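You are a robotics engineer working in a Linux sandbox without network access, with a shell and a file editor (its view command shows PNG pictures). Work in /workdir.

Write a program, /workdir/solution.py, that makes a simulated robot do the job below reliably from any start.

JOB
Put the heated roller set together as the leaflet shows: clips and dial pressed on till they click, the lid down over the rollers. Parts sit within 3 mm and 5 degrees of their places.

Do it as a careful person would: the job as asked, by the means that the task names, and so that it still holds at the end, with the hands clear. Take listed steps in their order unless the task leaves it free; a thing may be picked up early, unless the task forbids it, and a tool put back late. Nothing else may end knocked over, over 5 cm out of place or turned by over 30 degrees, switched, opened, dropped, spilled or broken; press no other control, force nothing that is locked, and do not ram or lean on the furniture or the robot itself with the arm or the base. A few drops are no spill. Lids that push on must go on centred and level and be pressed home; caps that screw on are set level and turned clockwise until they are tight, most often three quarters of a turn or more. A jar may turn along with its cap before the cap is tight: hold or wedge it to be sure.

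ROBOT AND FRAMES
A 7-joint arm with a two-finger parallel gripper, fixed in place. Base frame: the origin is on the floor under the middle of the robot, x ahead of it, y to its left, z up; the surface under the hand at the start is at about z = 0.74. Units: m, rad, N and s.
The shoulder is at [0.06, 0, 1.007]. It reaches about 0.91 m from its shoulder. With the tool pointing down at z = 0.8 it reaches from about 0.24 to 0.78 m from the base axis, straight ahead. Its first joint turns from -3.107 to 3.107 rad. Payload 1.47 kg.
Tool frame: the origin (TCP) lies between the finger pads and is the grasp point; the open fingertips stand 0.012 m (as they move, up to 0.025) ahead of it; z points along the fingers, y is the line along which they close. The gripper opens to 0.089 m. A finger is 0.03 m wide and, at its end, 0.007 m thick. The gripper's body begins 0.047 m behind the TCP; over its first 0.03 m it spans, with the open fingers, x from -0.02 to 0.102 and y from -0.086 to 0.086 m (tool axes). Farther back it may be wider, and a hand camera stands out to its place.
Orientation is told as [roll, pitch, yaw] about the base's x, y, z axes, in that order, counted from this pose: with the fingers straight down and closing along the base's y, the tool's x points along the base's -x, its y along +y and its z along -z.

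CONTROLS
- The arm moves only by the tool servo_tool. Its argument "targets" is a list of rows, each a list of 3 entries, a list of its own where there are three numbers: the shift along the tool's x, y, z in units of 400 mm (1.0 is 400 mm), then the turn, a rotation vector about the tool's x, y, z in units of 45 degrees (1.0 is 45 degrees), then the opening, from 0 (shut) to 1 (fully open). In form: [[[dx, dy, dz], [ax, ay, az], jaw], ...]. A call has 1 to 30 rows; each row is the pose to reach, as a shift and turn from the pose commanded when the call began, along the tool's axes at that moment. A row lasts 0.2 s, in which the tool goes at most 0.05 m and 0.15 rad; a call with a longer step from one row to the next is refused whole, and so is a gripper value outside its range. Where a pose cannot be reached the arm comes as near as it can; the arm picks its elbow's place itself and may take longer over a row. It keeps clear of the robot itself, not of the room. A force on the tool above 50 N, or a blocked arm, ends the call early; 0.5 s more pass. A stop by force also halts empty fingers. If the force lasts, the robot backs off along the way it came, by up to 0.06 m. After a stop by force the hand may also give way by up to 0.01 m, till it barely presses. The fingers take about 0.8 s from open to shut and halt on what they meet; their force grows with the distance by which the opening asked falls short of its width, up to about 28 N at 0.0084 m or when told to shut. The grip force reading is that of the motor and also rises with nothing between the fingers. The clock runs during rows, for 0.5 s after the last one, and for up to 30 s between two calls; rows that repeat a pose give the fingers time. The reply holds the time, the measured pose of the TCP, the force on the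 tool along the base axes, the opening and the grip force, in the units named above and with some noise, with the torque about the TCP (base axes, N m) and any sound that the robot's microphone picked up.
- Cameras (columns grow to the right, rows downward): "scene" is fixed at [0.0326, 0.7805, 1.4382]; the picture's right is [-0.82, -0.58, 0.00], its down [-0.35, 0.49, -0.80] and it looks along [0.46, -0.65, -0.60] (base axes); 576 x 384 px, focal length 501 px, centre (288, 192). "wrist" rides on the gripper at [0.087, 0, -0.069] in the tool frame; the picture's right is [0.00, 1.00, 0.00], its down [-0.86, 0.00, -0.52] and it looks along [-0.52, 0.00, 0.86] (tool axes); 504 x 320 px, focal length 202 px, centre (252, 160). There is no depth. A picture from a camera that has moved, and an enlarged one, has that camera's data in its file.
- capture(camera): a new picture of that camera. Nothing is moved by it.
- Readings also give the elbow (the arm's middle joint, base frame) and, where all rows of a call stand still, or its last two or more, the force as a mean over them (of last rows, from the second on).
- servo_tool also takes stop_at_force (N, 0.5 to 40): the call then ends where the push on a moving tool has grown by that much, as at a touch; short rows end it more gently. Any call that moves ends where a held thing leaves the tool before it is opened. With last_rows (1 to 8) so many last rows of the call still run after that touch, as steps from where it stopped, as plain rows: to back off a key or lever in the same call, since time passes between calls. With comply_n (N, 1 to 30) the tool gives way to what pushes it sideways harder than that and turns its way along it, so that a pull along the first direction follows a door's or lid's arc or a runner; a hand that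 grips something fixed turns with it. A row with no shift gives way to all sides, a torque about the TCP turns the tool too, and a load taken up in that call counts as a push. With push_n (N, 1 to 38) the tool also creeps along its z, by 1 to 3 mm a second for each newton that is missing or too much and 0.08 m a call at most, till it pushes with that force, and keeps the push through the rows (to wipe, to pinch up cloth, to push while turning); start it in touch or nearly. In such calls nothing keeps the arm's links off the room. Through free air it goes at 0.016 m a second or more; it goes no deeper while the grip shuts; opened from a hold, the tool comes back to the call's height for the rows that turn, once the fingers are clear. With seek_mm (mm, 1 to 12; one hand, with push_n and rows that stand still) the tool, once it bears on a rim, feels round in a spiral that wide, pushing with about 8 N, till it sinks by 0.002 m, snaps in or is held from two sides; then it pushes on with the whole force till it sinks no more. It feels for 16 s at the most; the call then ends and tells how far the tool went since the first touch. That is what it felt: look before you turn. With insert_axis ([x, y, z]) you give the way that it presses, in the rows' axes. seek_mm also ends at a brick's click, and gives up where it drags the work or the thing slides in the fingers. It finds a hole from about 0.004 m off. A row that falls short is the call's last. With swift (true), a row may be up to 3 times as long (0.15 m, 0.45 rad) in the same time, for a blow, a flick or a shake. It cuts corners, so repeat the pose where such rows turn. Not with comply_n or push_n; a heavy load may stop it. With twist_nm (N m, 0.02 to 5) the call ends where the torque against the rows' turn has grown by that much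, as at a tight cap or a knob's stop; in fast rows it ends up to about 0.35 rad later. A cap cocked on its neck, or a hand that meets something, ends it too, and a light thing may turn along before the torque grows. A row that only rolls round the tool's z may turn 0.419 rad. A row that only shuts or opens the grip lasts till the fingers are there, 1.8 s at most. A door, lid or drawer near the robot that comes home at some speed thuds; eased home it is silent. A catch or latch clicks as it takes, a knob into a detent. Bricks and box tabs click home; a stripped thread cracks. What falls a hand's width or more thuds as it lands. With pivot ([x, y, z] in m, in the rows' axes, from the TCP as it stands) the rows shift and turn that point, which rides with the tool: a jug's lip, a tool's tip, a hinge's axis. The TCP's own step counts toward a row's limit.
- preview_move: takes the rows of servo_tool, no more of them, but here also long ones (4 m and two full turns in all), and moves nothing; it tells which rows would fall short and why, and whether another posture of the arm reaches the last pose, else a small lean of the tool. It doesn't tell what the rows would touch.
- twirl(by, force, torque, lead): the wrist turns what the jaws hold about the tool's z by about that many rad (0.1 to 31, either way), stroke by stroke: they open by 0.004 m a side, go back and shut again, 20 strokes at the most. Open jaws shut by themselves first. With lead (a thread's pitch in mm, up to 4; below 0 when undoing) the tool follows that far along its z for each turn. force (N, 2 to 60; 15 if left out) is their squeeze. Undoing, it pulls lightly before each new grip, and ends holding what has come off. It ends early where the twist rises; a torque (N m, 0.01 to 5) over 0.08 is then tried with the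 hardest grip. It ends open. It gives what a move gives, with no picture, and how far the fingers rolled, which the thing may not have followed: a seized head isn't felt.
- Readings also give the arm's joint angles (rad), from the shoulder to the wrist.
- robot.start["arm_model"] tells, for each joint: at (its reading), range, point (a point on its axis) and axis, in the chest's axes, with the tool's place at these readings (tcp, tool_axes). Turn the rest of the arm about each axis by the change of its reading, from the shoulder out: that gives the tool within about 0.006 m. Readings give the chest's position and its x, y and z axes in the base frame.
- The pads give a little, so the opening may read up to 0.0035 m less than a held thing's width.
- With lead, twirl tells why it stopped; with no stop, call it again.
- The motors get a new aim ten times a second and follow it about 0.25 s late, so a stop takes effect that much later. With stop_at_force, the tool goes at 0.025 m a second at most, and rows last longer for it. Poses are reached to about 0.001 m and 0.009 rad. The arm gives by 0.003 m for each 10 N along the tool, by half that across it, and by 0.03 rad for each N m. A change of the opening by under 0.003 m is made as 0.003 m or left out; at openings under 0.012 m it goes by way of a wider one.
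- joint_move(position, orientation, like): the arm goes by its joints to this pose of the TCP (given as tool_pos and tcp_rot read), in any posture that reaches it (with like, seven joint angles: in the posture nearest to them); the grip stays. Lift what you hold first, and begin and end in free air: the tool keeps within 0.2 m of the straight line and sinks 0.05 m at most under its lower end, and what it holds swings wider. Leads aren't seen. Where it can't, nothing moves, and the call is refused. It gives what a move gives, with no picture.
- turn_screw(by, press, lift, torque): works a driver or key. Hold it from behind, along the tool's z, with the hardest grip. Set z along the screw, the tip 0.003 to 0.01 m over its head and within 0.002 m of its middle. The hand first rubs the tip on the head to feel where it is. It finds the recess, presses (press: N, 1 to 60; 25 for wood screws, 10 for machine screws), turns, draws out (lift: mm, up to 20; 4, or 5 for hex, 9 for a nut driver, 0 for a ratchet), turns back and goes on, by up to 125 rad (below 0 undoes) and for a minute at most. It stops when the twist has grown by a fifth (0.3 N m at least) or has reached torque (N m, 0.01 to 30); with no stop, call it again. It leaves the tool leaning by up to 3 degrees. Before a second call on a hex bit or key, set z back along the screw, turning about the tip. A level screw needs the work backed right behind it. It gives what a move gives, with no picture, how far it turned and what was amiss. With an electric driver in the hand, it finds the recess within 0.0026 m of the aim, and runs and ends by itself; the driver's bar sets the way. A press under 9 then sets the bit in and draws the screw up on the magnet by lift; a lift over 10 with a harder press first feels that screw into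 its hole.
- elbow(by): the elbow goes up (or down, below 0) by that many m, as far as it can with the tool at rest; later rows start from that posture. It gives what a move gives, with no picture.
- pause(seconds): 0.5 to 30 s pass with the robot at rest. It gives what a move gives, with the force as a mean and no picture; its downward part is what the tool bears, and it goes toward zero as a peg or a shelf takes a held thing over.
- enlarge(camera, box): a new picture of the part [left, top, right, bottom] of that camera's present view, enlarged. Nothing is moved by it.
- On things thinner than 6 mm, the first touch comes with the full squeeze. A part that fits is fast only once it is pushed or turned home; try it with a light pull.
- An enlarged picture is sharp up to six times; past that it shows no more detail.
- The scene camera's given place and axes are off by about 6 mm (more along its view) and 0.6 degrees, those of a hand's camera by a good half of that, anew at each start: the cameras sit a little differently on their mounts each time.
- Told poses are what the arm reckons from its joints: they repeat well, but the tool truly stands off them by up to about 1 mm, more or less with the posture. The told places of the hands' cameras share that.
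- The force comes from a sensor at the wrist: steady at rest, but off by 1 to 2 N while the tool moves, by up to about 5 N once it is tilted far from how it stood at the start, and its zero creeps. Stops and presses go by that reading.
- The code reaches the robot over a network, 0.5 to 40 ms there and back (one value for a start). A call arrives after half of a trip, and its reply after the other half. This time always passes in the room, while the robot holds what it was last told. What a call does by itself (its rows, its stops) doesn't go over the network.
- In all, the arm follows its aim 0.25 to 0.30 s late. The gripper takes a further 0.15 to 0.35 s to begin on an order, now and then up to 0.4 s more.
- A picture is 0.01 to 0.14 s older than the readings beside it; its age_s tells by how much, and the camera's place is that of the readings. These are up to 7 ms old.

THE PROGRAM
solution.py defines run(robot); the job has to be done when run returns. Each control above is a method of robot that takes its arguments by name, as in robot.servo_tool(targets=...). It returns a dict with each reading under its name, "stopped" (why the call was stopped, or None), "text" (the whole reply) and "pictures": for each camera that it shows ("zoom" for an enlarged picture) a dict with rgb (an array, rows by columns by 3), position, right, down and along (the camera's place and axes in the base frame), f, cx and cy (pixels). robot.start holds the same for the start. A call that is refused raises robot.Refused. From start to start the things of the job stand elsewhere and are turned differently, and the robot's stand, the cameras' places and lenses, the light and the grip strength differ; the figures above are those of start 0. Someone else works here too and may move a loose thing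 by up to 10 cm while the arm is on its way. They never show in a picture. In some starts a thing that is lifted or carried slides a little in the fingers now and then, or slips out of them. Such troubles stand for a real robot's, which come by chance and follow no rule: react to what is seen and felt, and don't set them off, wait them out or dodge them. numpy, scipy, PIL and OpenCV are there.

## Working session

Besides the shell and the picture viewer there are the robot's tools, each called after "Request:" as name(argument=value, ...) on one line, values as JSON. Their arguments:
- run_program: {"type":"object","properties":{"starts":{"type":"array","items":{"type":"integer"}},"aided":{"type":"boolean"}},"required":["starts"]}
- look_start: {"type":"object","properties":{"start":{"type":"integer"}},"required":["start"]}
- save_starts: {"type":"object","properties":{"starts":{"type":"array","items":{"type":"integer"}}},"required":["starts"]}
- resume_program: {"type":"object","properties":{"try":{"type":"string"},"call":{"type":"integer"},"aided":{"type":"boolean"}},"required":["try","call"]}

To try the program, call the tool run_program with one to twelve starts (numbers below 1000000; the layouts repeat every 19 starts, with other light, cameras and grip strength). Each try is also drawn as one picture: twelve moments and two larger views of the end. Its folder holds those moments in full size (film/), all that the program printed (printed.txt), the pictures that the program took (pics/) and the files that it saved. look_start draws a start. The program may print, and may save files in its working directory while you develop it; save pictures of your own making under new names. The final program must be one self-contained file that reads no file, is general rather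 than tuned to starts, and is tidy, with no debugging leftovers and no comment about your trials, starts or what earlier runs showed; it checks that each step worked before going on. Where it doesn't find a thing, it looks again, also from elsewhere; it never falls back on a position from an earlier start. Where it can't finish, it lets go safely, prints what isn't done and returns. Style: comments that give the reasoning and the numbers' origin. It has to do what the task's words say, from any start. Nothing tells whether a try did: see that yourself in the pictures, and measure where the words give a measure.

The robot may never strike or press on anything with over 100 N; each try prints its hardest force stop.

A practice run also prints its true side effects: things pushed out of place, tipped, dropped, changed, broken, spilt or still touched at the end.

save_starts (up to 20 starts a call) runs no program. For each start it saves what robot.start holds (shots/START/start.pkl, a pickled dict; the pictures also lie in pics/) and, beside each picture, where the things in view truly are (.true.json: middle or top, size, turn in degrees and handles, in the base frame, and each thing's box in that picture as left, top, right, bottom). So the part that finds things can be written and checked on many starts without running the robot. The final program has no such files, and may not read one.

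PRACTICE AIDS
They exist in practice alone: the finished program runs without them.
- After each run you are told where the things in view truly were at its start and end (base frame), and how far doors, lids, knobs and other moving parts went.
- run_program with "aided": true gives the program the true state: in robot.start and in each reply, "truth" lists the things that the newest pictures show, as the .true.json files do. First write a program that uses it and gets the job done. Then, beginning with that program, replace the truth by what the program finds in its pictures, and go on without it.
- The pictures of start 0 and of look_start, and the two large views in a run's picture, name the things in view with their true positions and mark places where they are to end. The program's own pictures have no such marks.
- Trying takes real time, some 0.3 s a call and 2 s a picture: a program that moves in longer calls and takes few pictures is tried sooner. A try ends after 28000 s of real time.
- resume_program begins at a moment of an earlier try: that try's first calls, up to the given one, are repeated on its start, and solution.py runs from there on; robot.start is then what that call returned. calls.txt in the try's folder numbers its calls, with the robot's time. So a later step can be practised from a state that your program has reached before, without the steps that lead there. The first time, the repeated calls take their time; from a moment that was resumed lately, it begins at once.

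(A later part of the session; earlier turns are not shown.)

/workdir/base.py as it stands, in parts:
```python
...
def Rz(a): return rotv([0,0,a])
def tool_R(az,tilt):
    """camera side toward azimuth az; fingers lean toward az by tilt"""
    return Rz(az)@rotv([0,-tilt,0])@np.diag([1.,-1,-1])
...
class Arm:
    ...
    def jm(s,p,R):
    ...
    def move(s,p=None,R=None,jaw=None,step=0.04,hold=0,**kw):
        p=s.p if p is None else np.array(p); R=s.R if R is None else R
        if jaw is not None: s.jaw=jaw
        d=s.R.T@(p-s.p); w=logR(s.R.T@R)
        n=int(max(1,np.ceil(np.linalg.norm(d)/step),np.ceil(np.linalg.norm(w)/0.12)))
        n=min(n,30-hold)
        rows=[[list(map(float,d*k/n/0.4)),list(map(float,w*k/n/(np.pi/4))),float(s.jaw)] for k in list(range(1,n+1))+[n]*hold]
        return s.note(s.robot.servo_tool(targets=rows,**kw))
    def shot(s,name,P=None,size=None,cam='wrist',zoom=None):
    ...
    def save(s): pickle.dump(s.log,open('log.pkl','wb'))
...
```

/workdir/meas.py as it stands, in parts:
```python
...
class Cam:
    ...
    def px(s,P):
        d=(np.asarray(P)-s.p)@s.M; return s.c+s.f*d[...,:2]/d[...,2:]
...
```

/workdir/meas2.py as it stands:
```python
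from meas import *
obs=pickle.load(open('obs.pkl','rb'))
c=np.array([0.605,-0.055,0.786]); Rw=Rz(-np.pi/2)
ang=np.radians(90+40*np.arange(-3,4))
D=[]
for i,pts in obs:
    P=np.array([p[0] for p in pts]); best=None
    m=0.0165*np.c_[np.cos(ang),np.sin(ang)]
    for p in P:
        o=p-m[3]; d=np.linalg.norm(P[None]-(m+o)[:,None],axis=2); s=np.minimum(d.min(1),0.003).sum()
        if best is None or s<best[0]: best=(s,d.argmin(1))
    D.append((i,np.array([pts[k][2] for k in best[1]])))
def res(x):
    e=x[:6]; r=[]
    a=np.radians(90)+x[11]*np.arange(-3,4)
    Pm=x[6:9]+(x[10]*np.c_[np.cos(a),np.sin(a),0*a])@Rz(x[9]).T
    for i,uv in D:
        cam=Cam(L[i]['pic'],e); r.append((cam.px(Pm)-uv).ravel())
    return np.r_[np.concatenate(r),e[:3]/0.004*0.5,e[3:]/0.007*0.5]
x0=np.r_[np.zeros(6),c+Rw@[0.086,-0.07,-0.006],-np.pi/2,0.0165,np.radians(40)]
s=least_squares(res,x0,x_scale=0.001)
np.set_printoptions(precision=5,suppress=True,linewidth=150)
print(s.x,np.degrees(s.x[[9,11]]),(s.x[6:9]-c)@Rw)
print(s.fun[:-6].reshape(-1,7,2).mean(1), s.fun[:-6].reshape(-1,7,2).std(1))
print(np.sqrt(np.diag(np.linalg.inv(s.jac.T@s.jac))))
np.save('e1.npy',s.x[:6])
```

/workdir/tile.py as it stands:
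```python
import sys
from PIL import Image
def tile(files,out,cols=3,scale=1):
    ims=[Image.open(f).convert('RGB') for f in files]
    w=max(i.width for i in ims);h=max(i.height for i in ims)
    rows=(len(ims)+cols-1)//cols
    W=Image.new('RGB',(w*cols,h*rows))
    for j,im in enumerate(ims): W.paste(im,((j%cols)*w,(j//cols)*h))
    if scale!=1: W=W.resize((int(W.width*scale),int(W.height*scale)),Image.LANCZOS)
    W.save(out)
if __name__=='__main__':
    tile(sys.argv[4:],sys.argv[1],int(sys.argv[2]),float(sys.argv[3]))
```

```bash
cd /workdir; cat > meas3.py <<'EOF'
from meas import *
np.set_printoptions(precision=4,suppress=True,linewidth=150)
e=np.load('e1.npy')
cams=[Cam(l['pic'],e) for l in L]
def circ(c,r,a0=0,a1=2*np.pi,n=40):
    a=np.linspace(a0,a1,n,endpoint=False); return np.array(c)+r*np.c_[np.cos(a),np.sin(a),0*a], np.c_[-np.sin(a),np.cos(a),0*a]
def line(a,b,n=30):
    a=np.array(a,float);b=np.array(b,float); t=np.linspace(0.08,0.92,n)[:,None]; return a+t*(b-a), np.tile((b-a)/np.linalg.norm(b-a),(n,1))
def cat(l): return np.vstack([x[0] for x in l]),np.vstack([x[1] for x in l])
def fit(model,x0,views,Ls=(6,4,3,2,2),out=None):
    x=np.array(x0,float)
    for Lr in Ls:
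        O=[]
        for v in views:
            cam=cams[v]; P,T=model(x,v); u=cam.px(P); t=cam.px(P+1e-4*T)-u; t/=np.linalg.norm(t,axis=1)[:,None]; n=np.c_[-t[:,1],t[:,0]]
            s=np.arange(-Lr-1,Lr+1.01,0.5); U=(u[:,None]+s[None,:,None]*n[:,None]).astype(np.float32)
            pr=cv2.remap(cv2.GaussianBlur(cam.rgb.astype(np.float32),(0,0),0.6),U[...,0],U[...,1],cv2.INTER_LINEAR)
            g=np.linalg.norm(pr[:,2:]-pr[:,:-2],axis=2); k=g[:,1:-1].argmax(1)+1; i=np.arange(len(k))
            a,b,c=g[i,k-1],g[i,k],g[i,k+1]; ok=(b>=a)&(b>=c)&(b>4)&(u>3).all(1)&(u[:,0]<500)&(u[:,1]<316)
            d=s[k+1]+0.5*0.5*(a-c)/(a-2*b+c-1e-6)
            O.append((ok,u+d[:,None]*n,n))
        def res(x): return np.concatenate([(((cams[v].px(model(x,v)[0])-q)*n).sum(1))[ok] for v,(ok,q,n) in zip(views,O)])
        s=least_squares(res,x,x_scale=0.001,loss='cauchy',f_scale=0.7); x=s.x
    print('rms',np.median(np.abs(s.fun)))
    if out:
        ims=[]
        for v in views:
            im=cv2.resize(cams[v].rgb,None,fx=1.5,fy=1.5)
            for u in cams[v].px(model(x,v)[0]): cv2.circle(im,tuple(np.round((u+0.5)*1.5-0.5).astype(int).tolist()),1,(0,255,0),-1)
            ims.append(im)
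        cv2.imwrite(out,np.hstack(ims)[...,::-1])
    return x
if __name__=='__main__':
    c=np.array([0.605,-0.055,0]); Rw=Rz(-np.pi/2)
    def W(pt,x): return pt[0]@Rz(x[2]).T+[x[0],x[1],0], pt[1]@Rz(x[2]).T
    # origin: plate centre
    def m(x,v):
        hx,hy,zp,sl,yl,zl,rl,ss,ys,zs,rs=x[3:]
        l=[line([-hx,-hy,zp],[hx,-hy,zp]),line([-hx,hy,zp],[hx,hy,zp]),line([-hx,-hy,zp],[-hx,hy,zp]),line([hx,-hy,zp],[hx,hy,zp])]
        l+=[circ([sl*k,yl,zl],rl) for k in (-1,0,1)]+[circ([ss*k,ys,zs],rs) for k in (-1.5,-.5,.5,1.5)]
        return W(cat(l),x)
    x=fit(m,[0.629,-0.055,-np.pi/2,0.1165,0.066,0.786,0.0776,0.033,0.83,0.010,0.0575,-0.033,0.83,0.007],[0,2,4,6],out='pics/a.png'); print(x)
    print('spindle',(np.array([0.53337,-0.13994,0.7793])-[x[0],x[1],0])@Rz(x[2]))
    print('sp top',fit(lambda x,v:circ(x[:3],x[3]),[0.5334,-0.14,0.790,0.003],[1,5,8,9],Ls=(12,8,4,3,3),out='pics/b.png'))
    print('dial',fit(lambda x,v:circ(x[:3],x[3],*((0,6.28) if v==10 else (2.7,6.0))),[0.673,-0.31,0.765,0.011],[10,11],Ls=(10,6,4,3,3)))
    for nm,cc,r,vs in (('L',[0.415,0.075,0.8],0.0105,[16,17]),('S',[0.411,0.262,0.8],0.0075,[18,19])):
        x=fit(lambda x,v:circ(x[:3],x[3]),cc+[r],vs,Ls=(10,6,4,3,3)); print(nm,'disc',x)
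        print(nm,'body',fit(lambda y,v:circ([x[0],x[1],y[0]],y[1],*((0,6.28) if v==vs[0] else (3.2,5.5))),[0.797,r*1.65],vs,Ls=(8,6,4,3,3)))
        print(nm,'top',fit(lambda y,v:circ([x[0],x[1],y[0]],y[1]),[0.8,r*1.65-0.002],vs,Ls=(4,3,3)))
    for r in (0.0205,0.018): print('clipL',fit(lambda x,v:circ(x[:3],x[3],-1.5,2.5),[0.613,-0.348,0.792,r],[12,13],Ls=(6,4,3,3)))
EOF
python3 meas3.py
```

```text
rms 0.2928071139526042
[ 0.6274 -0.0554 -1.5749  0.1167  0.0659  0.7861  0.0777  0.034   0.8327  0.0091  0.0577 -0.0338  0.8329  0.0061]
spindle [ 0.0849 -0.0936  0.7793]
rms 0.3437859840958095
sp top [ 0.5333 -0.1399  0.7875  0.003 ]
rms 0.24462797867069505
dial [ 0.6727 -0.31    0.7666  0.0115]
rms 0.17755728535882054
L disc [0.4155 0.0738 0.8006 0.0109]
rms 0.44130707248044027
L body [0.7994 0.0171]
rms 0.4023439965084674
L top [0.8004 0.0161]
rms 0.29838264166461326
S disc [0.4116 0.2611 0.8005 0.0078]
rms 0.2592334247568839
S body [0.7959 0.0132]
rms 0.3824100033989064
S top [0.8003 0.011 ]
rms 1.5685931806622953
clipL [ 0.6127 -0.3478  0.7923  0.0202]
rms 0.9575422632245587
clipL [ 0.6112 -0.3495  0.791   0.0193]
```

View /workdir/pics/a.png

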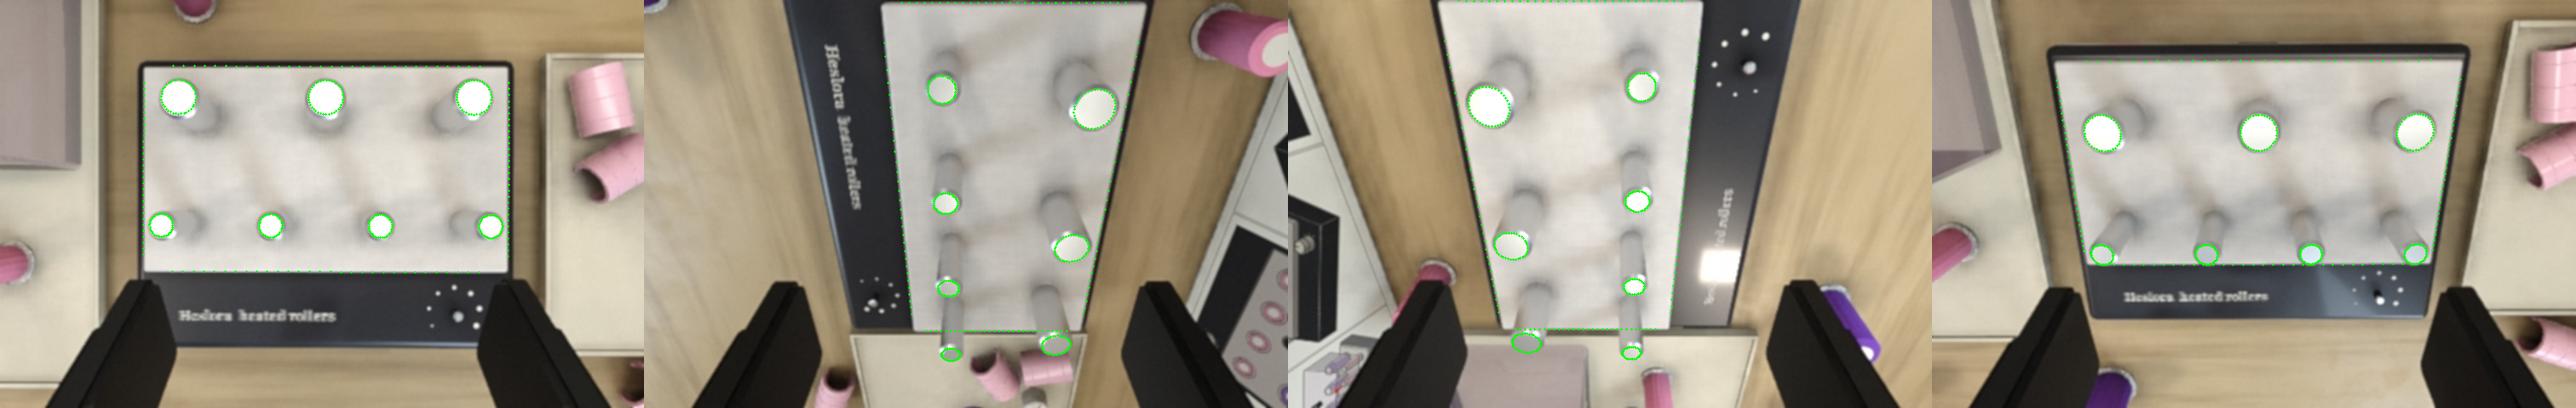

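```bash
cd /workdir; cat > meas4.py <<'EOF'
from meas3 import *
def radial(v,c,z,rmax,a0=0,a1=6.28):
    cam=cams[v]; r=np.arange(0.001,rmax,0.00005); a=np.linspace(a0,a1,60)
    P=np.stack([c[0]+r[None]*np.cos(a)[:,None],c[1]+r[None]*np.sin(a)[:,None],z+0*r[None]*a[:,None]],-1)
    U=cam.px(P).astype(np.float32); pr=cv2.remap(cam.rgb.astype(np.float32),U[...,0],U[...,1],cv2.INTER_LINEAR)
    g=np.linalg.norm(pr[:,2:]-pr[:,:-2],axis=2).mean(0)
    return [(round(r[i+1]*1000,2),round(float(g[i]),1)) for i in range(2,len(g)-2) if g[i]==g[i-2:i+3].max() and g[i]>1.2]
for v,c,z,r,arc in ((12,[0.613,-0.348],0.792,0.0205,(-1.5,2.2)),(16,[0.4155,0.0738],0.8,0.011,(0,6.28)),(18,[0.4116,0.2611],0.8,0.008,(0,6.28)),(10,[0.6727,-0.31],0.766,0.012,(0,6.28))):
    x=fit(lambda x,v:circ([x[0],x[1],z],x[2],*arc),c+[r],[v],Ls=(6,4,3)); print(v,x,radial(v,x,z,0.025,*arc))
print('clip gap pts',[ (np.degrees(np.arctan2(*(cams[12].hit(u,0.792)-[0.6127,-0.3478,0])[1::-1]))) for u in ([377,195],[234,277])])
cs=[0.468,-0.299]
print('small clip corners',[cams[14].hit(u,0.75) for u in ([193,61],[378,128],[330,263],[143,195])])
# lid
x=fit(lambda x,v:circ(x[:3],x[3],*((0,6.28) if v==20 else (4.2,7.2))),[0.7,0.245,0.85,0.011],[20,21],Ls=(6,4,3,2)); print('knob',x)
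def W(pt,x): return pt[0]@Rz(x[2]).T+[x[0],x[1],0], pt[1]@Rz(x[2]).T
def m(x,v):
    hx,hy,zp=x[3:]
    l=[line([-hx,-hy,zp],[hx,-hy,zp]),line([-hx,hy,zp],[hx,hy,zp]),line([-hx,-hy,zp],[-hx,hy,zp]),line([hx,-hy,zp],[hx,hy,zp])]
    return W(cat(l),x)
print('lid',fit(m,[0.7,0.245,-np.pi/2,0.121,0.07,0.828],[20,21],out='pics/a.png'))
x=[0.6274,-0.0554,-1.5749]
def m(y,v):
    hx,y0,y1=y; zp=0.776
    l=[line([-hx,y0,zp],[hx,y0,zp]),line([-hx,y1,zp],[hx,y1,zp]),line([-hx,y0,zp],[-hx,y1,zp]),line([hx,y0,zp],[hx,y1,zp])]
    return W(cat(l),x)
print('body',fit(m,[0.125,-0.118,0.074],[0],Ls=(2,2)))
print('flange L',fit(lambda y,v:circ([0.4155,0.0738,y[0]],y[1],0,2.4),[0.742,0.021],[17],Ls=(4,3)))
print('leaflet',[cams[20].hit(u,0.742) for u in ([356,82],[503,140])],[cams[21].hit(u,0.742) for u in ([250,215],[130,262])])
print('board',[cams[0].hit(u,0.75) for u in ([426,42],[422,276],[80,300])])
EOF
python3 meas4.py
```

```text
rms 1.0370780440895637
12 [ 0.6115 -0.3487  0.0199] [(np.float64(7.6), 1.2), (np.float64(8.6), 1.2), (np.float64(9.1), 1.3), (np.float64(13.15), 11.7), (np.float64(13.8), 6.0), (np.float64(14.05), 5.3), (np.float64(15.1), 2.5), (np.float64(15.4), 2.5), (np.float64(16.5), 8.7), (np.float64(17.15), 4.5), (np.float64(17.4), 3.8), (np.float64(17.7), 3.6), (np.float64(18.5), 7.7), (np.float64(19.05), 5.9), (np.float64(19.9), 3.8), (np.float64(20.15), 3.3), (np.float64(20.6), 2.7), (np.float64(21.2), 2.1), (np.float64(21.55), 2.0), (np.float64(21.85), 1.9)]
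rms 0.04045357752349356
16 [0.4147 0.074  0.0109] [(np.float64(10.9), 53.7), (np.float64(16.0), 6.9), (np.float64(17.75), 22.0)]
rms 0.06667205048390218
18 [0.4115 0.2611 0.0078] [(np.float64(7.85), 21.8), (np.float64(11.0), 9.3), (np.float64(12.85), 15.5)]
rms 0.055525349258804965
10 [ 0.6727 -0.31    0.0115] [(np.float64(3.1), 3.5), (np.float64(11.5), 15.8), (np.float64(12.9), 13.4), (np.float64(13.45), 1.3), (np.float64(14.15), 1.6), (np.float64(14.75), 1.3), (np.float64(15.05), 1.3)]
clip gap pts [np.float64(-105.9183333329382), np.float64(168.17443600828238)]
small clip corners [array([ 0.4903, -0.2842,  0.75  ]), array([ 0.4749, -0.3257,  0.75  ]), array([ 0.4446, -0.3148,  0.75  ]), array([ 0.4602, -0.2727,  0.75  ])]
rms 0.19007381651609212
knob [0.6998 0.2444 0.8492 0.0116]
rms 0.3496220492093093
lid [ 0.6996  0.2445 -1.574   0.1203  0.0694  0.828 ]
rms 0.18745330713434488
body [ 0.1247 -0.1183  0.0728]
rms 0.13402819316245712
flange L [0.7439 0.0211]
leaflet [array([0.8058, 0.1763, 0.742 ]), array([0.8009, 0.0211, 0.742 ])] [array([0.8181, 0.1692, 0.742 ]), array([ 0.8196, -0.0231,  0.742 ])]
board [array([ 0.7139, -0.2146,  0.75  ]), array([ 0.4969, -0.2109,  0.75  ]), array([0.4738, 0.1074, 0.75  ])]
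```

View /workdir/pics/a.png

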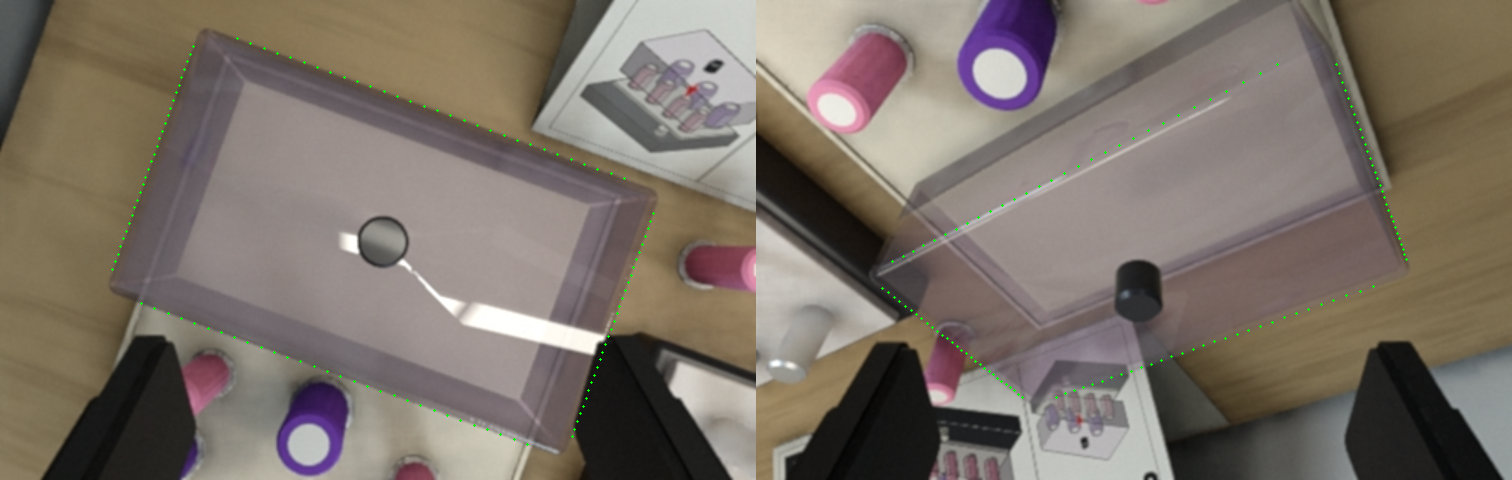

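```bash
cd /workdir
cat base.py > solution.py; cat >> solution.py <<'EOF'
def run(robot):
    A=Arm(robot); D=np.radians
    sc=robot.start['pictures']['scene']; al=np.array(sc['along'])
    P=np.array(sc['position'])+al*0.62; print(P)
    z=np.array(sc['down'])
    A.jm([0.4,0.2,1.1],tool_R(0,0))
    for x in (-al,np.cross(z,al)):
        R=np.array([x,np.cross(z,x),z]).T
        if A.jm(P+z*0.08,R):
            for j in ((1,0.4,0.) if x@al<-0.5 else (0.4,)):
                A.move(jaw=j,hold=2)
                print(A.r['opening'])
                A.shot('g',A.p-0.04*z,0.16,cam='scene')
            A.shot('g',A.p-0.12*z,0.36,cam='scene')
    A.save()
EOF
```

```text
(no output)
```

Request:
run_program(starts=[0])

```text
start 0: the program ran to its end; ended at 20 s after 13 calls; force stops 0; side effects: none; picture: runs/007_start0/film.png
truly, at the start (base frame, m): roller warmer middle [0.609, 0.107, 0.786], turned -92.0 degrees; large roller middle [0.495, 0.504, 0.778], turned 72.0 degrees; large roller middle [0.372, 0.289, 0.77], turned -129.0 degrees; large roller middle [0.585, 0.361, 0.778], turned 69.0 degrees; small roller middle [0.432, 0.394, 0.77], turned 29.0 degrees; small roller middle [0.472, 0.22, 0.77], turned 22.0 degrees; small roller middle [0.582, 0.482, 0.778], turned -44.0 degrees; small roller middle [0.765, 0.21, 0.77], turned 72.0 degrees; warmer lid middle [0.7, 0.395, 0.799], turned -90.0 degrees; large roller clip middle [0.348, -0.181, 0.757], turned -33.0 degrees; large roller clip middle [0.408, -0.305, 0.757], turned 49.0 degrees; large roller clip middle [0.674, -0.195, 0.765], turned 29.0 degrees; small roller clip middle [0.458, -0.178, 0.753], turned -138.0 degrees; small roller clip middle [0.598, -0.108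, 0.761], turned -72.0 degrees; small roller clip middle [0.659, -0.137, 0.761], turned -168.0 degrees; small roller clip middle [0.667, -0.095, 0.761], turned 105.0 degrees
truly, at the end (base frame, m): roller warmer middle [0.609, 0.107, 0.786], turned -92.0 degrees; large roller middle [0.495, 0.504, 0.778], turned 72.0 degrees; large roller middle [0.372, 0.289, 0.77], turned -129.0 degrees; large roller middle [0.585, 0.361, 0.778], turned 69.0 degrees; small roller middle [0.432, 0.394, 0.77], turned 29.0 degrees; small roller middle [0.472, 0.22, 0.77], turned 22.0 degrees; small roller middle [0.582, 0.482, 0.778], turned -44.0 degrees; small roller middle [0.765, 0.21, 0.77], turned 72.0 degrees; warmer lid middle [0.7, 0.395, 0.799], turned -90.0 degrees; large roller clip middle [0.348, -0.181, 0.757], turned -33.0 degrees; large roller clip middle [0.408, -0.305, 0.757], turned 49.0 degrees; small roller clip middle [0.458, -0.178, 0.753], turned -138.0 degrees; heat dial middle [0.67, -0.294, 0.757], turned -158.0 degrees; roller board middle [0.625, 0.395, 0.745], turned -90.0 degrees
[0.317118 0.377128 1.0631  ]
0.0888
0.0357
0.0
0.036
```

```bash
cd /workdir; cat > meas5.py <<'EOF'
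from meas import *
G=pickle.load(open('runs/007_start0/log.pkl','rb'))
ims=[]
for k,l in enumerate(G):
    cam=Cam(l['pic']); ax=1 if k<4 else 0
    big=k in (3,5); sc=0.0008 if big else 0.0003
    u,v=np.meshgrid(np.arange(600),np.arange(520))
    a=(u-300)*sc; z=(v-(460 if big else 410))*sc
    P=l['p']+a[...,None]*l['R'][:,ax]+z[...,None]*l['R'][:,2]
    U=cam.px(P).astype(np.float32); im=cv2.remap(cam.rgb,U[...,0],U[...,1],cv2.INTER_LINEAR)
    im=(255*(im/255.)**0.6).astype(np.uint8)
    st=0.05 if big else 0.02
    for g in np.arange(-0.4,0.4,st):
        x=int(round(300+g/sc)); y=int(round((460 if big else 410)+g/sc)); col=(255,0,0) if abs(g)<1e-6 else (0,200,0)
        cv2.line(im,(x,0),(x,520),col,1); cv2.line(im,(0,y),(600,y),col,1)
    ims.append(im)
cv2.imwrite('pics/a.png',np.vstack([np.hstack(ims[:3]),np.hstack(ims[3:6])])[...,::-1])
EOF
python3 meas5.py
```

```text
(no output)
```

View /workdir/pics/a.png

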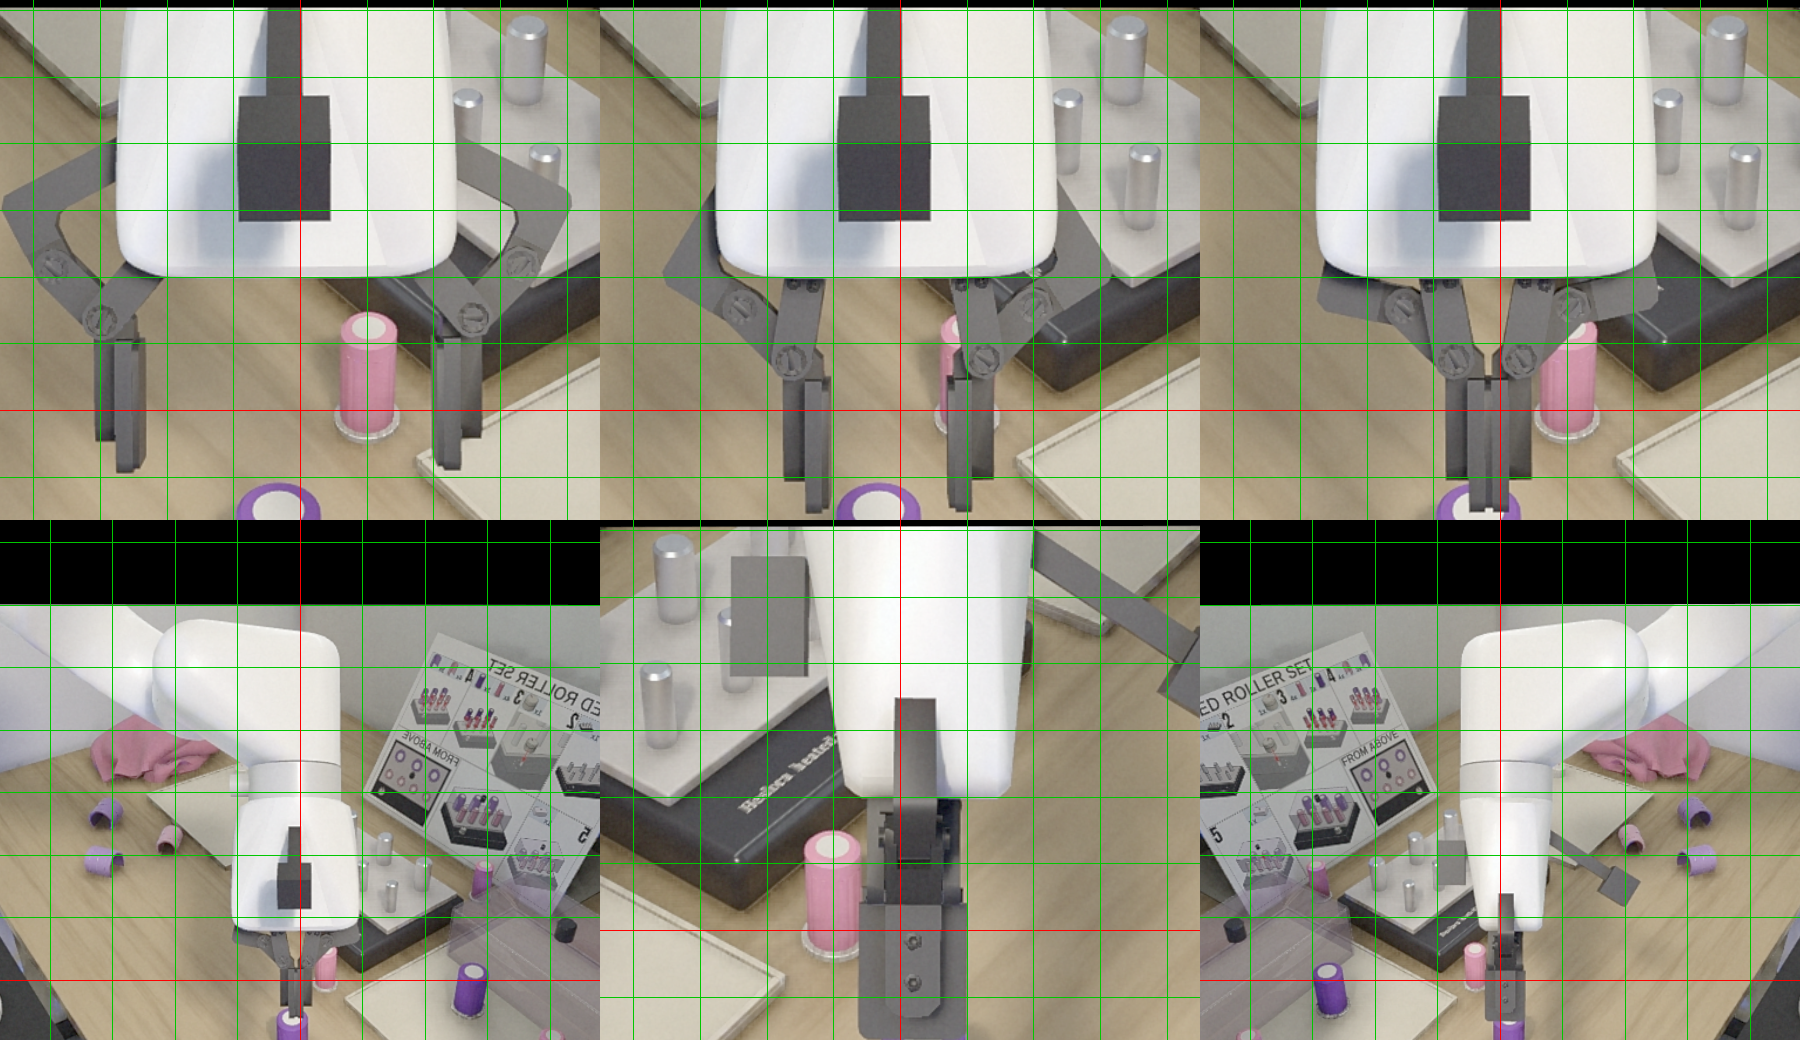

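```bash
cd /workdir
cat >> base.py <<'EOF'
D=np.radians
def tip(o): return 0.025-(0.0575-np.sqrt(0.0575**2-((o-0.016)/2)**2))
def brief(A,tag=''):
    r=A.r; ex={k:v for k,v in r.items() if k not in ('stopped','text','t','tool_pos','tcp_rot','ft_force','wrist_torque','opening','grip_force','joint angles','elbow','chest position','chest axes','pictures','truth',"joints allow a turn about the tool's z of")}
    print(tag,r['tool_pos'],'F',r['ft_force'],'T',r['wrist_torque'],'o',r['opening'],r['grip_force'],r['stopped'],ex)
def pick(A,P,R,w):
    A.jm(P+[0,0,0.12],R); A.move(jaw=(w+0.016)/0.089); A.move(P+[0,0,0.02],R); A.move(P,R,step=0.01); brief(A,'at'); A.move(jaw=0); brief(A,'shut'); A.move(P+[0,0,0.13],R); brief(A,'up')
def creep(A,P,R,zs,fmax=25):
    for z in zs:
        A.move(P+[0,0,z],R,hold=2); brief(A,f'{z:.4f}')
        if A.r['ft_force'][2]>fmax: break
EOF
cat base.py > solution.py; cat >> solution.py <<'EOF'
def run(robot):
    A=Arm(robot)
    Rw=Rz(D(-90)); O=np.array([0.6275,-0.055,0])
    A.jm([0.5,-0.1,1.05],tool_R(0,0))
    # dial
    R=tool_R(D(71),0); P=np.array([0.673,-0.31,0.748+0.004+tip(0.026)])
    pick(A,P,R,0.026); A.shot('h'); A.shot('h',A.p+A.R[:,2]*0.02,0.06)
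    R=tool_R(0,0); P=O+Rw@[0.085,-0.094,0.778+0.004+tip(0.026)]
    A.jm(P+[0,0,0.1],R); A.move(P+[0,0,0.02],R)
    creep(A,P,R,np.arange(0.012,-0.01,-0.0015))
    A.shot('h',A.p+A.R[:,2]*0.02,0.06); A.shot('s',A.p+A.R[:,2]*0.02,0.06,cam='scene')
    A.move(jaw=0.5); brief(A); A.move(P+[0,0,0.12],R); A.shot('d',O+Rw@[0.085,-0.094,0.79],0.06)
    # roller
    R=tool_R(0,0); P=np.array([0.415,0.075,0.8-0.02+tip(0.036)])
    pick(A,P,R,0.036); A.shot('h'); A.shot('h',A.p+A.R[:,2]*0.02,0.1)
    P=O+Rw@[-0.078,0.034,0.846-0.02+tip(0.036)]
    A.jm(P+[0,0,0.1],R); A.move(P+[0,0,0.055],R)
    creep(A,P,R,[0.046,0.043,0.04,0.03,0.02,0.01,0.004,0.002,0,-0.002,-0.004],8)
    A.move(jaw=0.55); brief(A); A.move(P+[0,0,0.1],R)
    r=A.shot('d',O+Rw@[-0.078,0.034,0.82],0.1); print([t for t in r['truth'] if 'large' in t['name']])
    # standing clip
    R=tool_R(D(30),0); P=np.array([0.613,-0.348,0.792-0.02+tip(0.042)])+Rz(D(-60))@[0,-0.004,0]
    pick(A,P,R,0.042); A.shot('h'); A.shot('h',A.p+A.R[:,2]*0.02,0.1)
    R=tool_R(0,0); P=O+Rw@[-0.078,0.034,0.834-0.02+tip(0.042)]
    A.jm(P+[0,0,0.1],R); A.move(P+[0,0,0.065],R)
    creep(A,P,R,[0.058,0.055,0.052,0.049,0.045,0.04,0.03,0.02,0.012,0.008,0.006,0.004,0.002,0,-0.002,-0.004,-0.006,-0.008,-0.01],25)
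    A.move(jaw=0.62); brief(A); A.move(P+[0,0,0.1],R)
    r=A.shot('d',O+Rw@[-0.078,0.034,0.82],0.1); print([t for t in r['truth'] if 'large' in t['name']])
    A.shot('s',O+Rw@[-0.078,0.034,0.82],0.1,cam='scene')
    A.save()
EOF
```

```text
(no output)
```

Request:
run_program(starts=[1], aided=true)

```text
start 1: the program ran to its end; ended at 108 s after 87 calls; force stops 0; side effects: none; picture: runs/008_start1/film.png
truly, at the start (base frame, m): roller warmer middle [0.605, -0.055, 0.786], turned -90.0 degrees; large roller middle [0.528, 0.327, 0.778], turned 175.0 degrees; large roller middle [0.415, 0.075, 0.77], turned -124.0 degrees; large roller middle [0.585, 0.245, 0.778], turned -90.0 degrees; small roller middle [0.411, 0.262, 0.77], turned 171.0 degrees; small roller middle [0.562, 0.173, 0.778], turned -82.0 degrees; small roller middle [0.582, 0.32, 0.778], turned -90.0 degrees; small roller middle [0.757, 0.043, 0.77], turned -140.0 degrees; warmer lid middle [0.7, 0.245, 0.799], turned -90.0 degrees; large roller clip middle [0.54, -0.399, 0.765], turned 176.0 degrees; large roller clip middle [0.55, -0.45, 0.765], turned -10.0 degrees; large roller clip middle [0.613, -0.348, 0.77], turned -60.0 degrees; small roller clip middle [0.468, -0.299, 0.753], turned -21.0 degrees; small roller clip middle [0.678, -0.249, 0.761], turned 101.0 degrees; small roller clip middle [0.681, -0.433, 0.761], turned -165.0 degrees; small roller clip middle [0.631, -0.26, 0.761], turned -149.0 degrees
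truly, at the end (base frame, m): roller warmer middle [0.605, -0.055, 0.786], turned -90.0 degrees; large roller middle [0.528, 0.327, 0.778], turned 175.0 degrees; large roller middle [0.661, 0.023, 0.816], turned -126.0 degrees; large roller middle [0.585, 0.245, 0.778], turned -90.0 degrees; small roller middle [0.411, 0.262, 0.77], turned 171.0 degrees; small roller middle [0.562, 0.173, 0.778], turned -82.0 degrees; small roller middle [0.582, 0.32, 0.778], turned -90.0 degrees; small roller middle [0.757, 0.043, 0.77], turned -140.0 degrees; warmer lid middle [0.7, 0.245, 0.799], turned -90.0 degrees; large roller clip middle [0.54, -0.399, 0.765], turned 176.0 degrees; large roller clip middle [0.665, 0.023, 0.812], turned -90.0 degrees; small roller clip middle [0.468, -0.299, 0.753], turned -21.0 degrees; small roller clip middle [0.678, -0.249, 0.761], turned 101.0 degrees; small roller clip middle [0.681, -0.433, 0.761], turned -165.0 degrees; small roller clip middle [0.631, -0.26, 0.761], turned -149.0 degrees; heat dial middle [0.534, -0.14, 0.788], turned -107.0 degrees
 0.01, 0.0] o 0.0415 26.8 None {'mean force': [0.08, 0.06, -0.17]}
0.0120 [0.6614, 0.0229, 0.8498] F [0.0, 0.2, -0.1] T [-0.04, 0.0, -0.01] o 0.0415 26.6 None {'mean force': [0.16, -0.01, -0.2]}
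0.0080 [0.6619, 0.0231, 0.8452] F [0.1, 0.0, -0.1] T [0.0, 0.03, -0.01] o 0.0415 26.2 None {'mean force': [0.07, -0.03, -0.18]}
0.0060 [0.6617, 0.0234, 0.8435] F [-0.1, 0.1, -0.1] T [-0.04, 0.01, 0.0] o 0.0415 26.6 None {'mean force': [-0.03, 0.25, 0.09]}
0.0040 [0.6609, 0.0228, 0.8413] F [0.1, 0.3, 0.0] T [-0.05, 0.0, 0.0] o 0.0415 26.3 None {'mean force': [-0.07, 0.12, 0.1]}
0.0020 [0.6617, 0.0233, 0.8403] F [0.0, -0.1, 0.1] T [0.0, 0.01, 0.0] o 0.0415 26.5 None {'mean force': [-0.02, 0.02, 0.1]}
0.0000 [0.6619, 0.0228, 0.838] F [-0.3, 0.0, 2.0] T [-0.08, 0.0, 0.0] o 0.0415 26.1 None {'mean force': [-0.31, 0.03, 1.54]}
-0.0020 [0.6621, 0.0232, 0.8378] F [-0.6, 0.1, 4.6] T [-0.02, 0.01, 0.0] o 0.0415 26.9 None {'mean force': [-0.88, -0.06, 4.79]}
-0.0040 [0.6621, 0.0229, 0.8376] F [-2.4, -0.3, 10.7] T [-0.1, 0.18, -0.01] o 0.0415 26.7 None {'mean force': [-3.66, -0.08, 11.24]}
-0.0060 [0.6617, 0.023, 0.8363] F [-5.7, -0.3, 17.3] T [-0.03, 0.17, 0.01] o 0.0415 26.9 None {'mean force': [-5.51, -0.21, 17.3], 'heard': 'snap'}
-0.0080 [0.6632, 0.023, 0.8299] F [-2.0, -0.5, 17.0] T [-0.05, 0.18, 0.0] o 0.0415 26.6 None {'mean force': [-2.14, -0.44, 17.13]}
-0.0100 [0.6633, 0.0229, 0.8298] F [1.1, -0.4, 18.9] T [-0.05, 0.12, -0.01] o 0.0415 26.4 None {'mean force': [1.15, -0.26, 18.94]}
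 [0.6628, 0.0228, 0.8296] F [0.1, 0.2, 0.0] T [-0.04, 0.01, -0.01] o 0.0558 0.1 None {'mean force': [0.03, 0.1, 0.22]}
[{'name': 'large roller', 'centre': [0.528, 0.327, 0.778], 'size': [0.042, 0.042, 0.06], 'yaw': 175.0, 'tilt': 0, 'foot_top_z': [0.748, 0.808]}, {'name': 'large roller', 'centre': [0.661, 0.023, 0.816], 'size': [0.042, 0.042, 0.06], 'yaw': -126.0, 'tilt': 0, 'foot_top_z': [0.786, 0.846]}, {'name': 'large roller', 'centre': [0.585, 0.245, 0.778], 'size': [0.042, 0.042, 0.06], 'yaw': -90.0, 'tilt': 0, 'foot_top_z': [0.748, 0.808]}, {'name': 'large roller clip', 'centre': [0.54, -0.399, 0.765], 'size': [0.042, 0.034, 0.044], 'yaw': 176.0, 'tilt': 90, 'foot_top_z': [0.748, 0.782]}, {'name': 'large roller clip', 'centre': [0.55, -0.45, 0.765], 'size': [0.042, 0.034, 0.044], 'yaw': -10.0, 'tilt': 90, 'foot_top_z': [0.748, 0.782]}, {'name': 'large roller clip', 'centre': [0.665, 0.023, 0.812], 'size': [0.042, 0.034, 0.044], 'yaw': -90.0, 'tilt': 0, 'foot_top_z': [0.79, 0.834]}]
```

```bash
cd /workdir; cut -c1-170 runs/008_start1/printed.txt | sed 's/T \[[^]]*\]//' | head -52; python3 tile.py pics/a.png 4 0.8 $(ls runs/008_start1/pics/*.png | tail -n +3)
```

```text
at [0.672, -0.3096, 0.7754] F [0.0, 0.2, 0.0]  o 0.0422 0.0 None {}
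shut [0.6722, -0.3097, 0.7761] F [-0.1, 0.0, 0.1]  o 0.0258 27.1 None {'mean force': [-0.11, -0.05, 0.03]}
up [0.6727, -0.3099, 0.9075] F [0.2, -0.2, 0.3]  o 0.0255 27.2 None {}
0.0120 [0.5337, -0.1406, 0.819] F [-0.1, 0.2, 0.1]  o 0.0255 26.6 None {'mean force': [-0.03, 0.15, -0.1]}
0.0105 [0.5332, -0.1397, 0.8177] F [-0.1, 0.2, -0.4]  o 0.0255 26.5 None {'mean force': [-0.01, 0.01, -0.07]}
0.0090 [0.5334, -0.14, 0.8158] F [-0.1, 0.0, 0.4]  o 0.0255 26.7 None {'mean force': [-0.12, 0.06, 0.19]}
0.0075 [0.5334, -0.1399, 0.8138] F [-0.1, 0.0, 0.1]  o 0.0255 27.0 None {'mean force': [-0.05, 0.25, 0.05]}
0.0060 [0.5338, -0.1406, 0.8126] F [-0.2, 1.2, 0.0]  o 0.0255 26.6 None {'mean force': [-0.21, 0.78, -0.11]}
0.0045 [0.5335, -0.1398, 0.8115] F [0.0, -0.1, 0.0]  o 0.0255 26.8 None {'mean force': [-0.1, 0.05, 0.03]}
0.0030 [0.5334, -0.1397, 0.8097] F [0.3, -0.2, -0.2]  o 0.0255 26.9 None {'mean force': [0.44, -0.41, 0.01]}
0.0015 [0.5335, -0.1398, 0.8086] F [0.2, -0.1, 0.0]  o 0.0255 26.9 None {'mean force': [0.11, 0.03, 0.04]}
0.0000 [0.5343, -0.1405, 0.8072] F [-0.3, 1.0, 1.7]  o 0.0255 27.3 None {'mean force': [-0.39, 0.64, 1.53]}
-0.0015 [0.5337, -0.1404, 0.8072] F [0.9, 0.7, 3.7]  o 0.0255 26.9 None {'mean force': [0.73, 0.68, 3.66]}
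-0.0030 [0.5341, -0.1405, 0.8071] F [-2.6, 0.5, 9.0]  o 0.0255 26.8 None {'mean force': [-2.45, 0.74, 8.94]}
-0.0045 [0.5344, -0.1403, 0.8063] F [-4.6, 1.6, 17.0]  o 0.0255 27.4 None {'mean force': [-4.65, 1.65, 16.83]}
-0.0060 [0.5346, -0.1401, 0.8031] F [-4.5, 1.6, 20.2]  o 0.0255 26.5 None {'mean force': [-4.14, 1.46, 20.29], 'heard': 'snap'}
-0.0075 [0.5348, -0.1402, 0.8029] F [-5.0, 1.8, 26.2]  o 0.0255 27.2 None {'mean force': [-4.95, 1.85, 25.87]}
 [0.5347, -0.1402, 0.8029] F [0.1, 0.1, -0.1]  o 0.0445 0.1 None {'mean force': [0.15, 0.15, 0.16]}
at [0.415, 0.0757, 0.8041] F [-0.6, 0.2, -0.4]  o 0.0524 0.1 None {}
shut [0.4149, 0.0755, 0.804] F [-0.3, 0.1, 0.0]  o 0.036 26.2 None {'mean force': [-0.16, -0.09, 0.17]}
up [0.416, 0.0751, 0.9344] F [0.1, 0.3, -0.3]  o 0.036 26.4 None {}
0.0460 [0.6606, 0.0225, 0.8954] F [0.0, 0.2, -0.2]  o 0.036 26.3 None {'mean force': [0.06, 0.13, -0.34]}
0.0430 [0.6611, 0.023, 0.8935] F [0.1, 0.2, -0.6]  o 0.036 26.6 None {'mean force': [0.08, 0.18, -0.32]}
0.0400 [0.6619, 0.0233, 0.8902] F [0.0, -0.6, -0.5]  o 0.036 26.4 None {'mean force': [0.29, -0.41, -0.4]}
0.0300 [0.6616, 0.0226, 0.8806] F [1.3, -0.1, -0.3]  o 0.036 26.8 None {'mean force': [1.14, -0.1, -0.41]}
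0.0200 [0.6613, 0.0234, 0.8692] F [1.9, -2.0, -0.7]  o 0.036 26.8 None {'mean force': [1.81, -1.34, -0.42]}
0.0100 [0.6617, 0.0234, 0.8605] F [0.7, -0.8, -0.2]  o 0.036 26.6 None {'mean force': [0.84, -1.09, -0.06]}
0.0040 [0.6614, 0.0228, 0.8541] F [0.8, -0.2, 0.0]  o 0.036 27.0 None {'mean force': [1.05, -0.2, -0.16]}
0.0020 [0.6611, 0.0228, 0.8524] F [0.0, 0.3, -0.1]  o 0.036 26.6 None {'mean force': [0.06, 0.08, -0.23]}
0.0000 [0.6613, 0.023, 0.8502] F [0.1, 0.1, -0.1]  o 0.036 26.3 None {'mean force': [0.12, 0.05, 0.09]}
-0.0020 [0.6621, 0.0231, 0.85] F [-2.1, -1.0, 3.3]  o 0.036 26.6 None {'mean force': [-2.05, -0.86, 3.38]}
-0.0040 [0.662, 0.0232, 0.85] F [-1.5, -0.6, 8.4]  o 0.036 26.9 None {'mean force': [-2.19, -0.64, 8.45]}
 [0.6617, 0.0232, 0.8499] F [0.1, 0.2, 0.2]  o 0.049 0.1 None {'mean force': [0.01, 0.08, 0.26]}
[{'name': 'large roller', 'centre': [0.528, 0.327, 0.778], 'size': [0.042, 0.042, 0.06], 'yaw': 175.0, 'tilt': 0, 'foot_top_z': [0.748, 0.808]}, {'name': 'large roller', 
at [0.6097, -0.3503, 0.7953] F [0.1, 0.1, 0.4]  o 0.0581 0.1 None {}
shut [0.6089, -0.3499, 0.7946] F [0.0, 0.4, 0.0]  o 0.0415 26.4 None {'mean force': [0.1, 0.17, 0.15]}
up [0.6095, -0.3498, 0.9236] F [-0.1, 0.4, -0.8]  o 0.0415 27.4 None {}
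0.0580 [0.6622, 0.0227, 0.8961] F [0.3, -0.2, 0.0]  o 0.0415 26.9 None {'mean force': [0.32, 0.07, -0.12]}
0.0550 [0.6608, 0.0228, 0.8919] F [0.0, 0.1, 0.0]  o 0.0415 27.5 None {'mean force': [-0.06, 0.15, -0.12]}
0.0520 [0.6619, 0.0234, 0.8901] F [-0.2, 0.1, 0.2]  o 0.0415 26.8 None {'mean force': [0.02, 0.2, 0.07]}
0.0490 [0.661, 0.0228, 0.8867] F [-0.1, 0.3, 0.0]  o 0.0415 26.3 None {'mean force': [0.01, 0.08, -0.18]}
0.0450 [0.6621, 0.0232, 0.8821] F [0.3, 0.2, 0.1]  o 0.0415 26.4 None {'mean force': [0.18, 0.09, 0.11]}
0.0400 [0.6615, 0.0225, 0.877] F [0.0, 0.1, 0.0]  o 0.0415 26.7 None {'mean force': [0.12, 0.08, 0.02]}
0.0300 [0.6612, 0.0235, 0.8681] F [-0.1, -0.2, 0.3]  o 0.0415 26.7 None {'mean force': [0.15, -0.18, -0.09]}
0.0200 [0.6614, 0.0227, 0.8573] F [0.1, 0.1, -0.3]  o 0.0415 26.8 None {'mean force': [0.08, 0.06, -0.17]}
0.0120 [0.6614, 0.0229, 0.8498] F [0.0, 0.2, -0.1]  o 0.0415 26.6 None {'mean force': [0.16, -0.01, -0.2]}
0.0080 [0.6619, 0.0231, 0.8452] F [0.1, 0.0, -0.1]  o 0.0415 26.2 None {'mean force': [0.07, -0.03, -0.18]}
0.0060 [0.6617, 0.0234, 0.8435] F [-0.1, 0.1, -0.1]  o 0.0415 26.6 None {'mean force': [-0.03, 0.25, 0.09]}
0.0040 [0.6609, 0.0228, 0.8413] F [0.1, 0.3, 0.0]  o 0.0415 26.3 None {'mean force': [-0.07, 0.12, 0.1]}
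0.0020 [0.6617, 0.0233, 0.8403] F [0.0, -0.1, 0.1]  o 0.0415 26.5 None {'mean force': [-0.02, 0.02, 0.1]}
0.0000 [0.6619, 0.0228, 0.838] F [-0.3, 0.0, 2.0]  o 0.0415 26.1 None {'mean force': [-0.31, 0.03, 1.54]}
-0.0020 [0.6621, 0.0232, 0.8378] F [-0.6, 0.1, 4.6]  o 0.0415 26.9 None {'mean force': [-0.88, -0.06, 4.79]}
```

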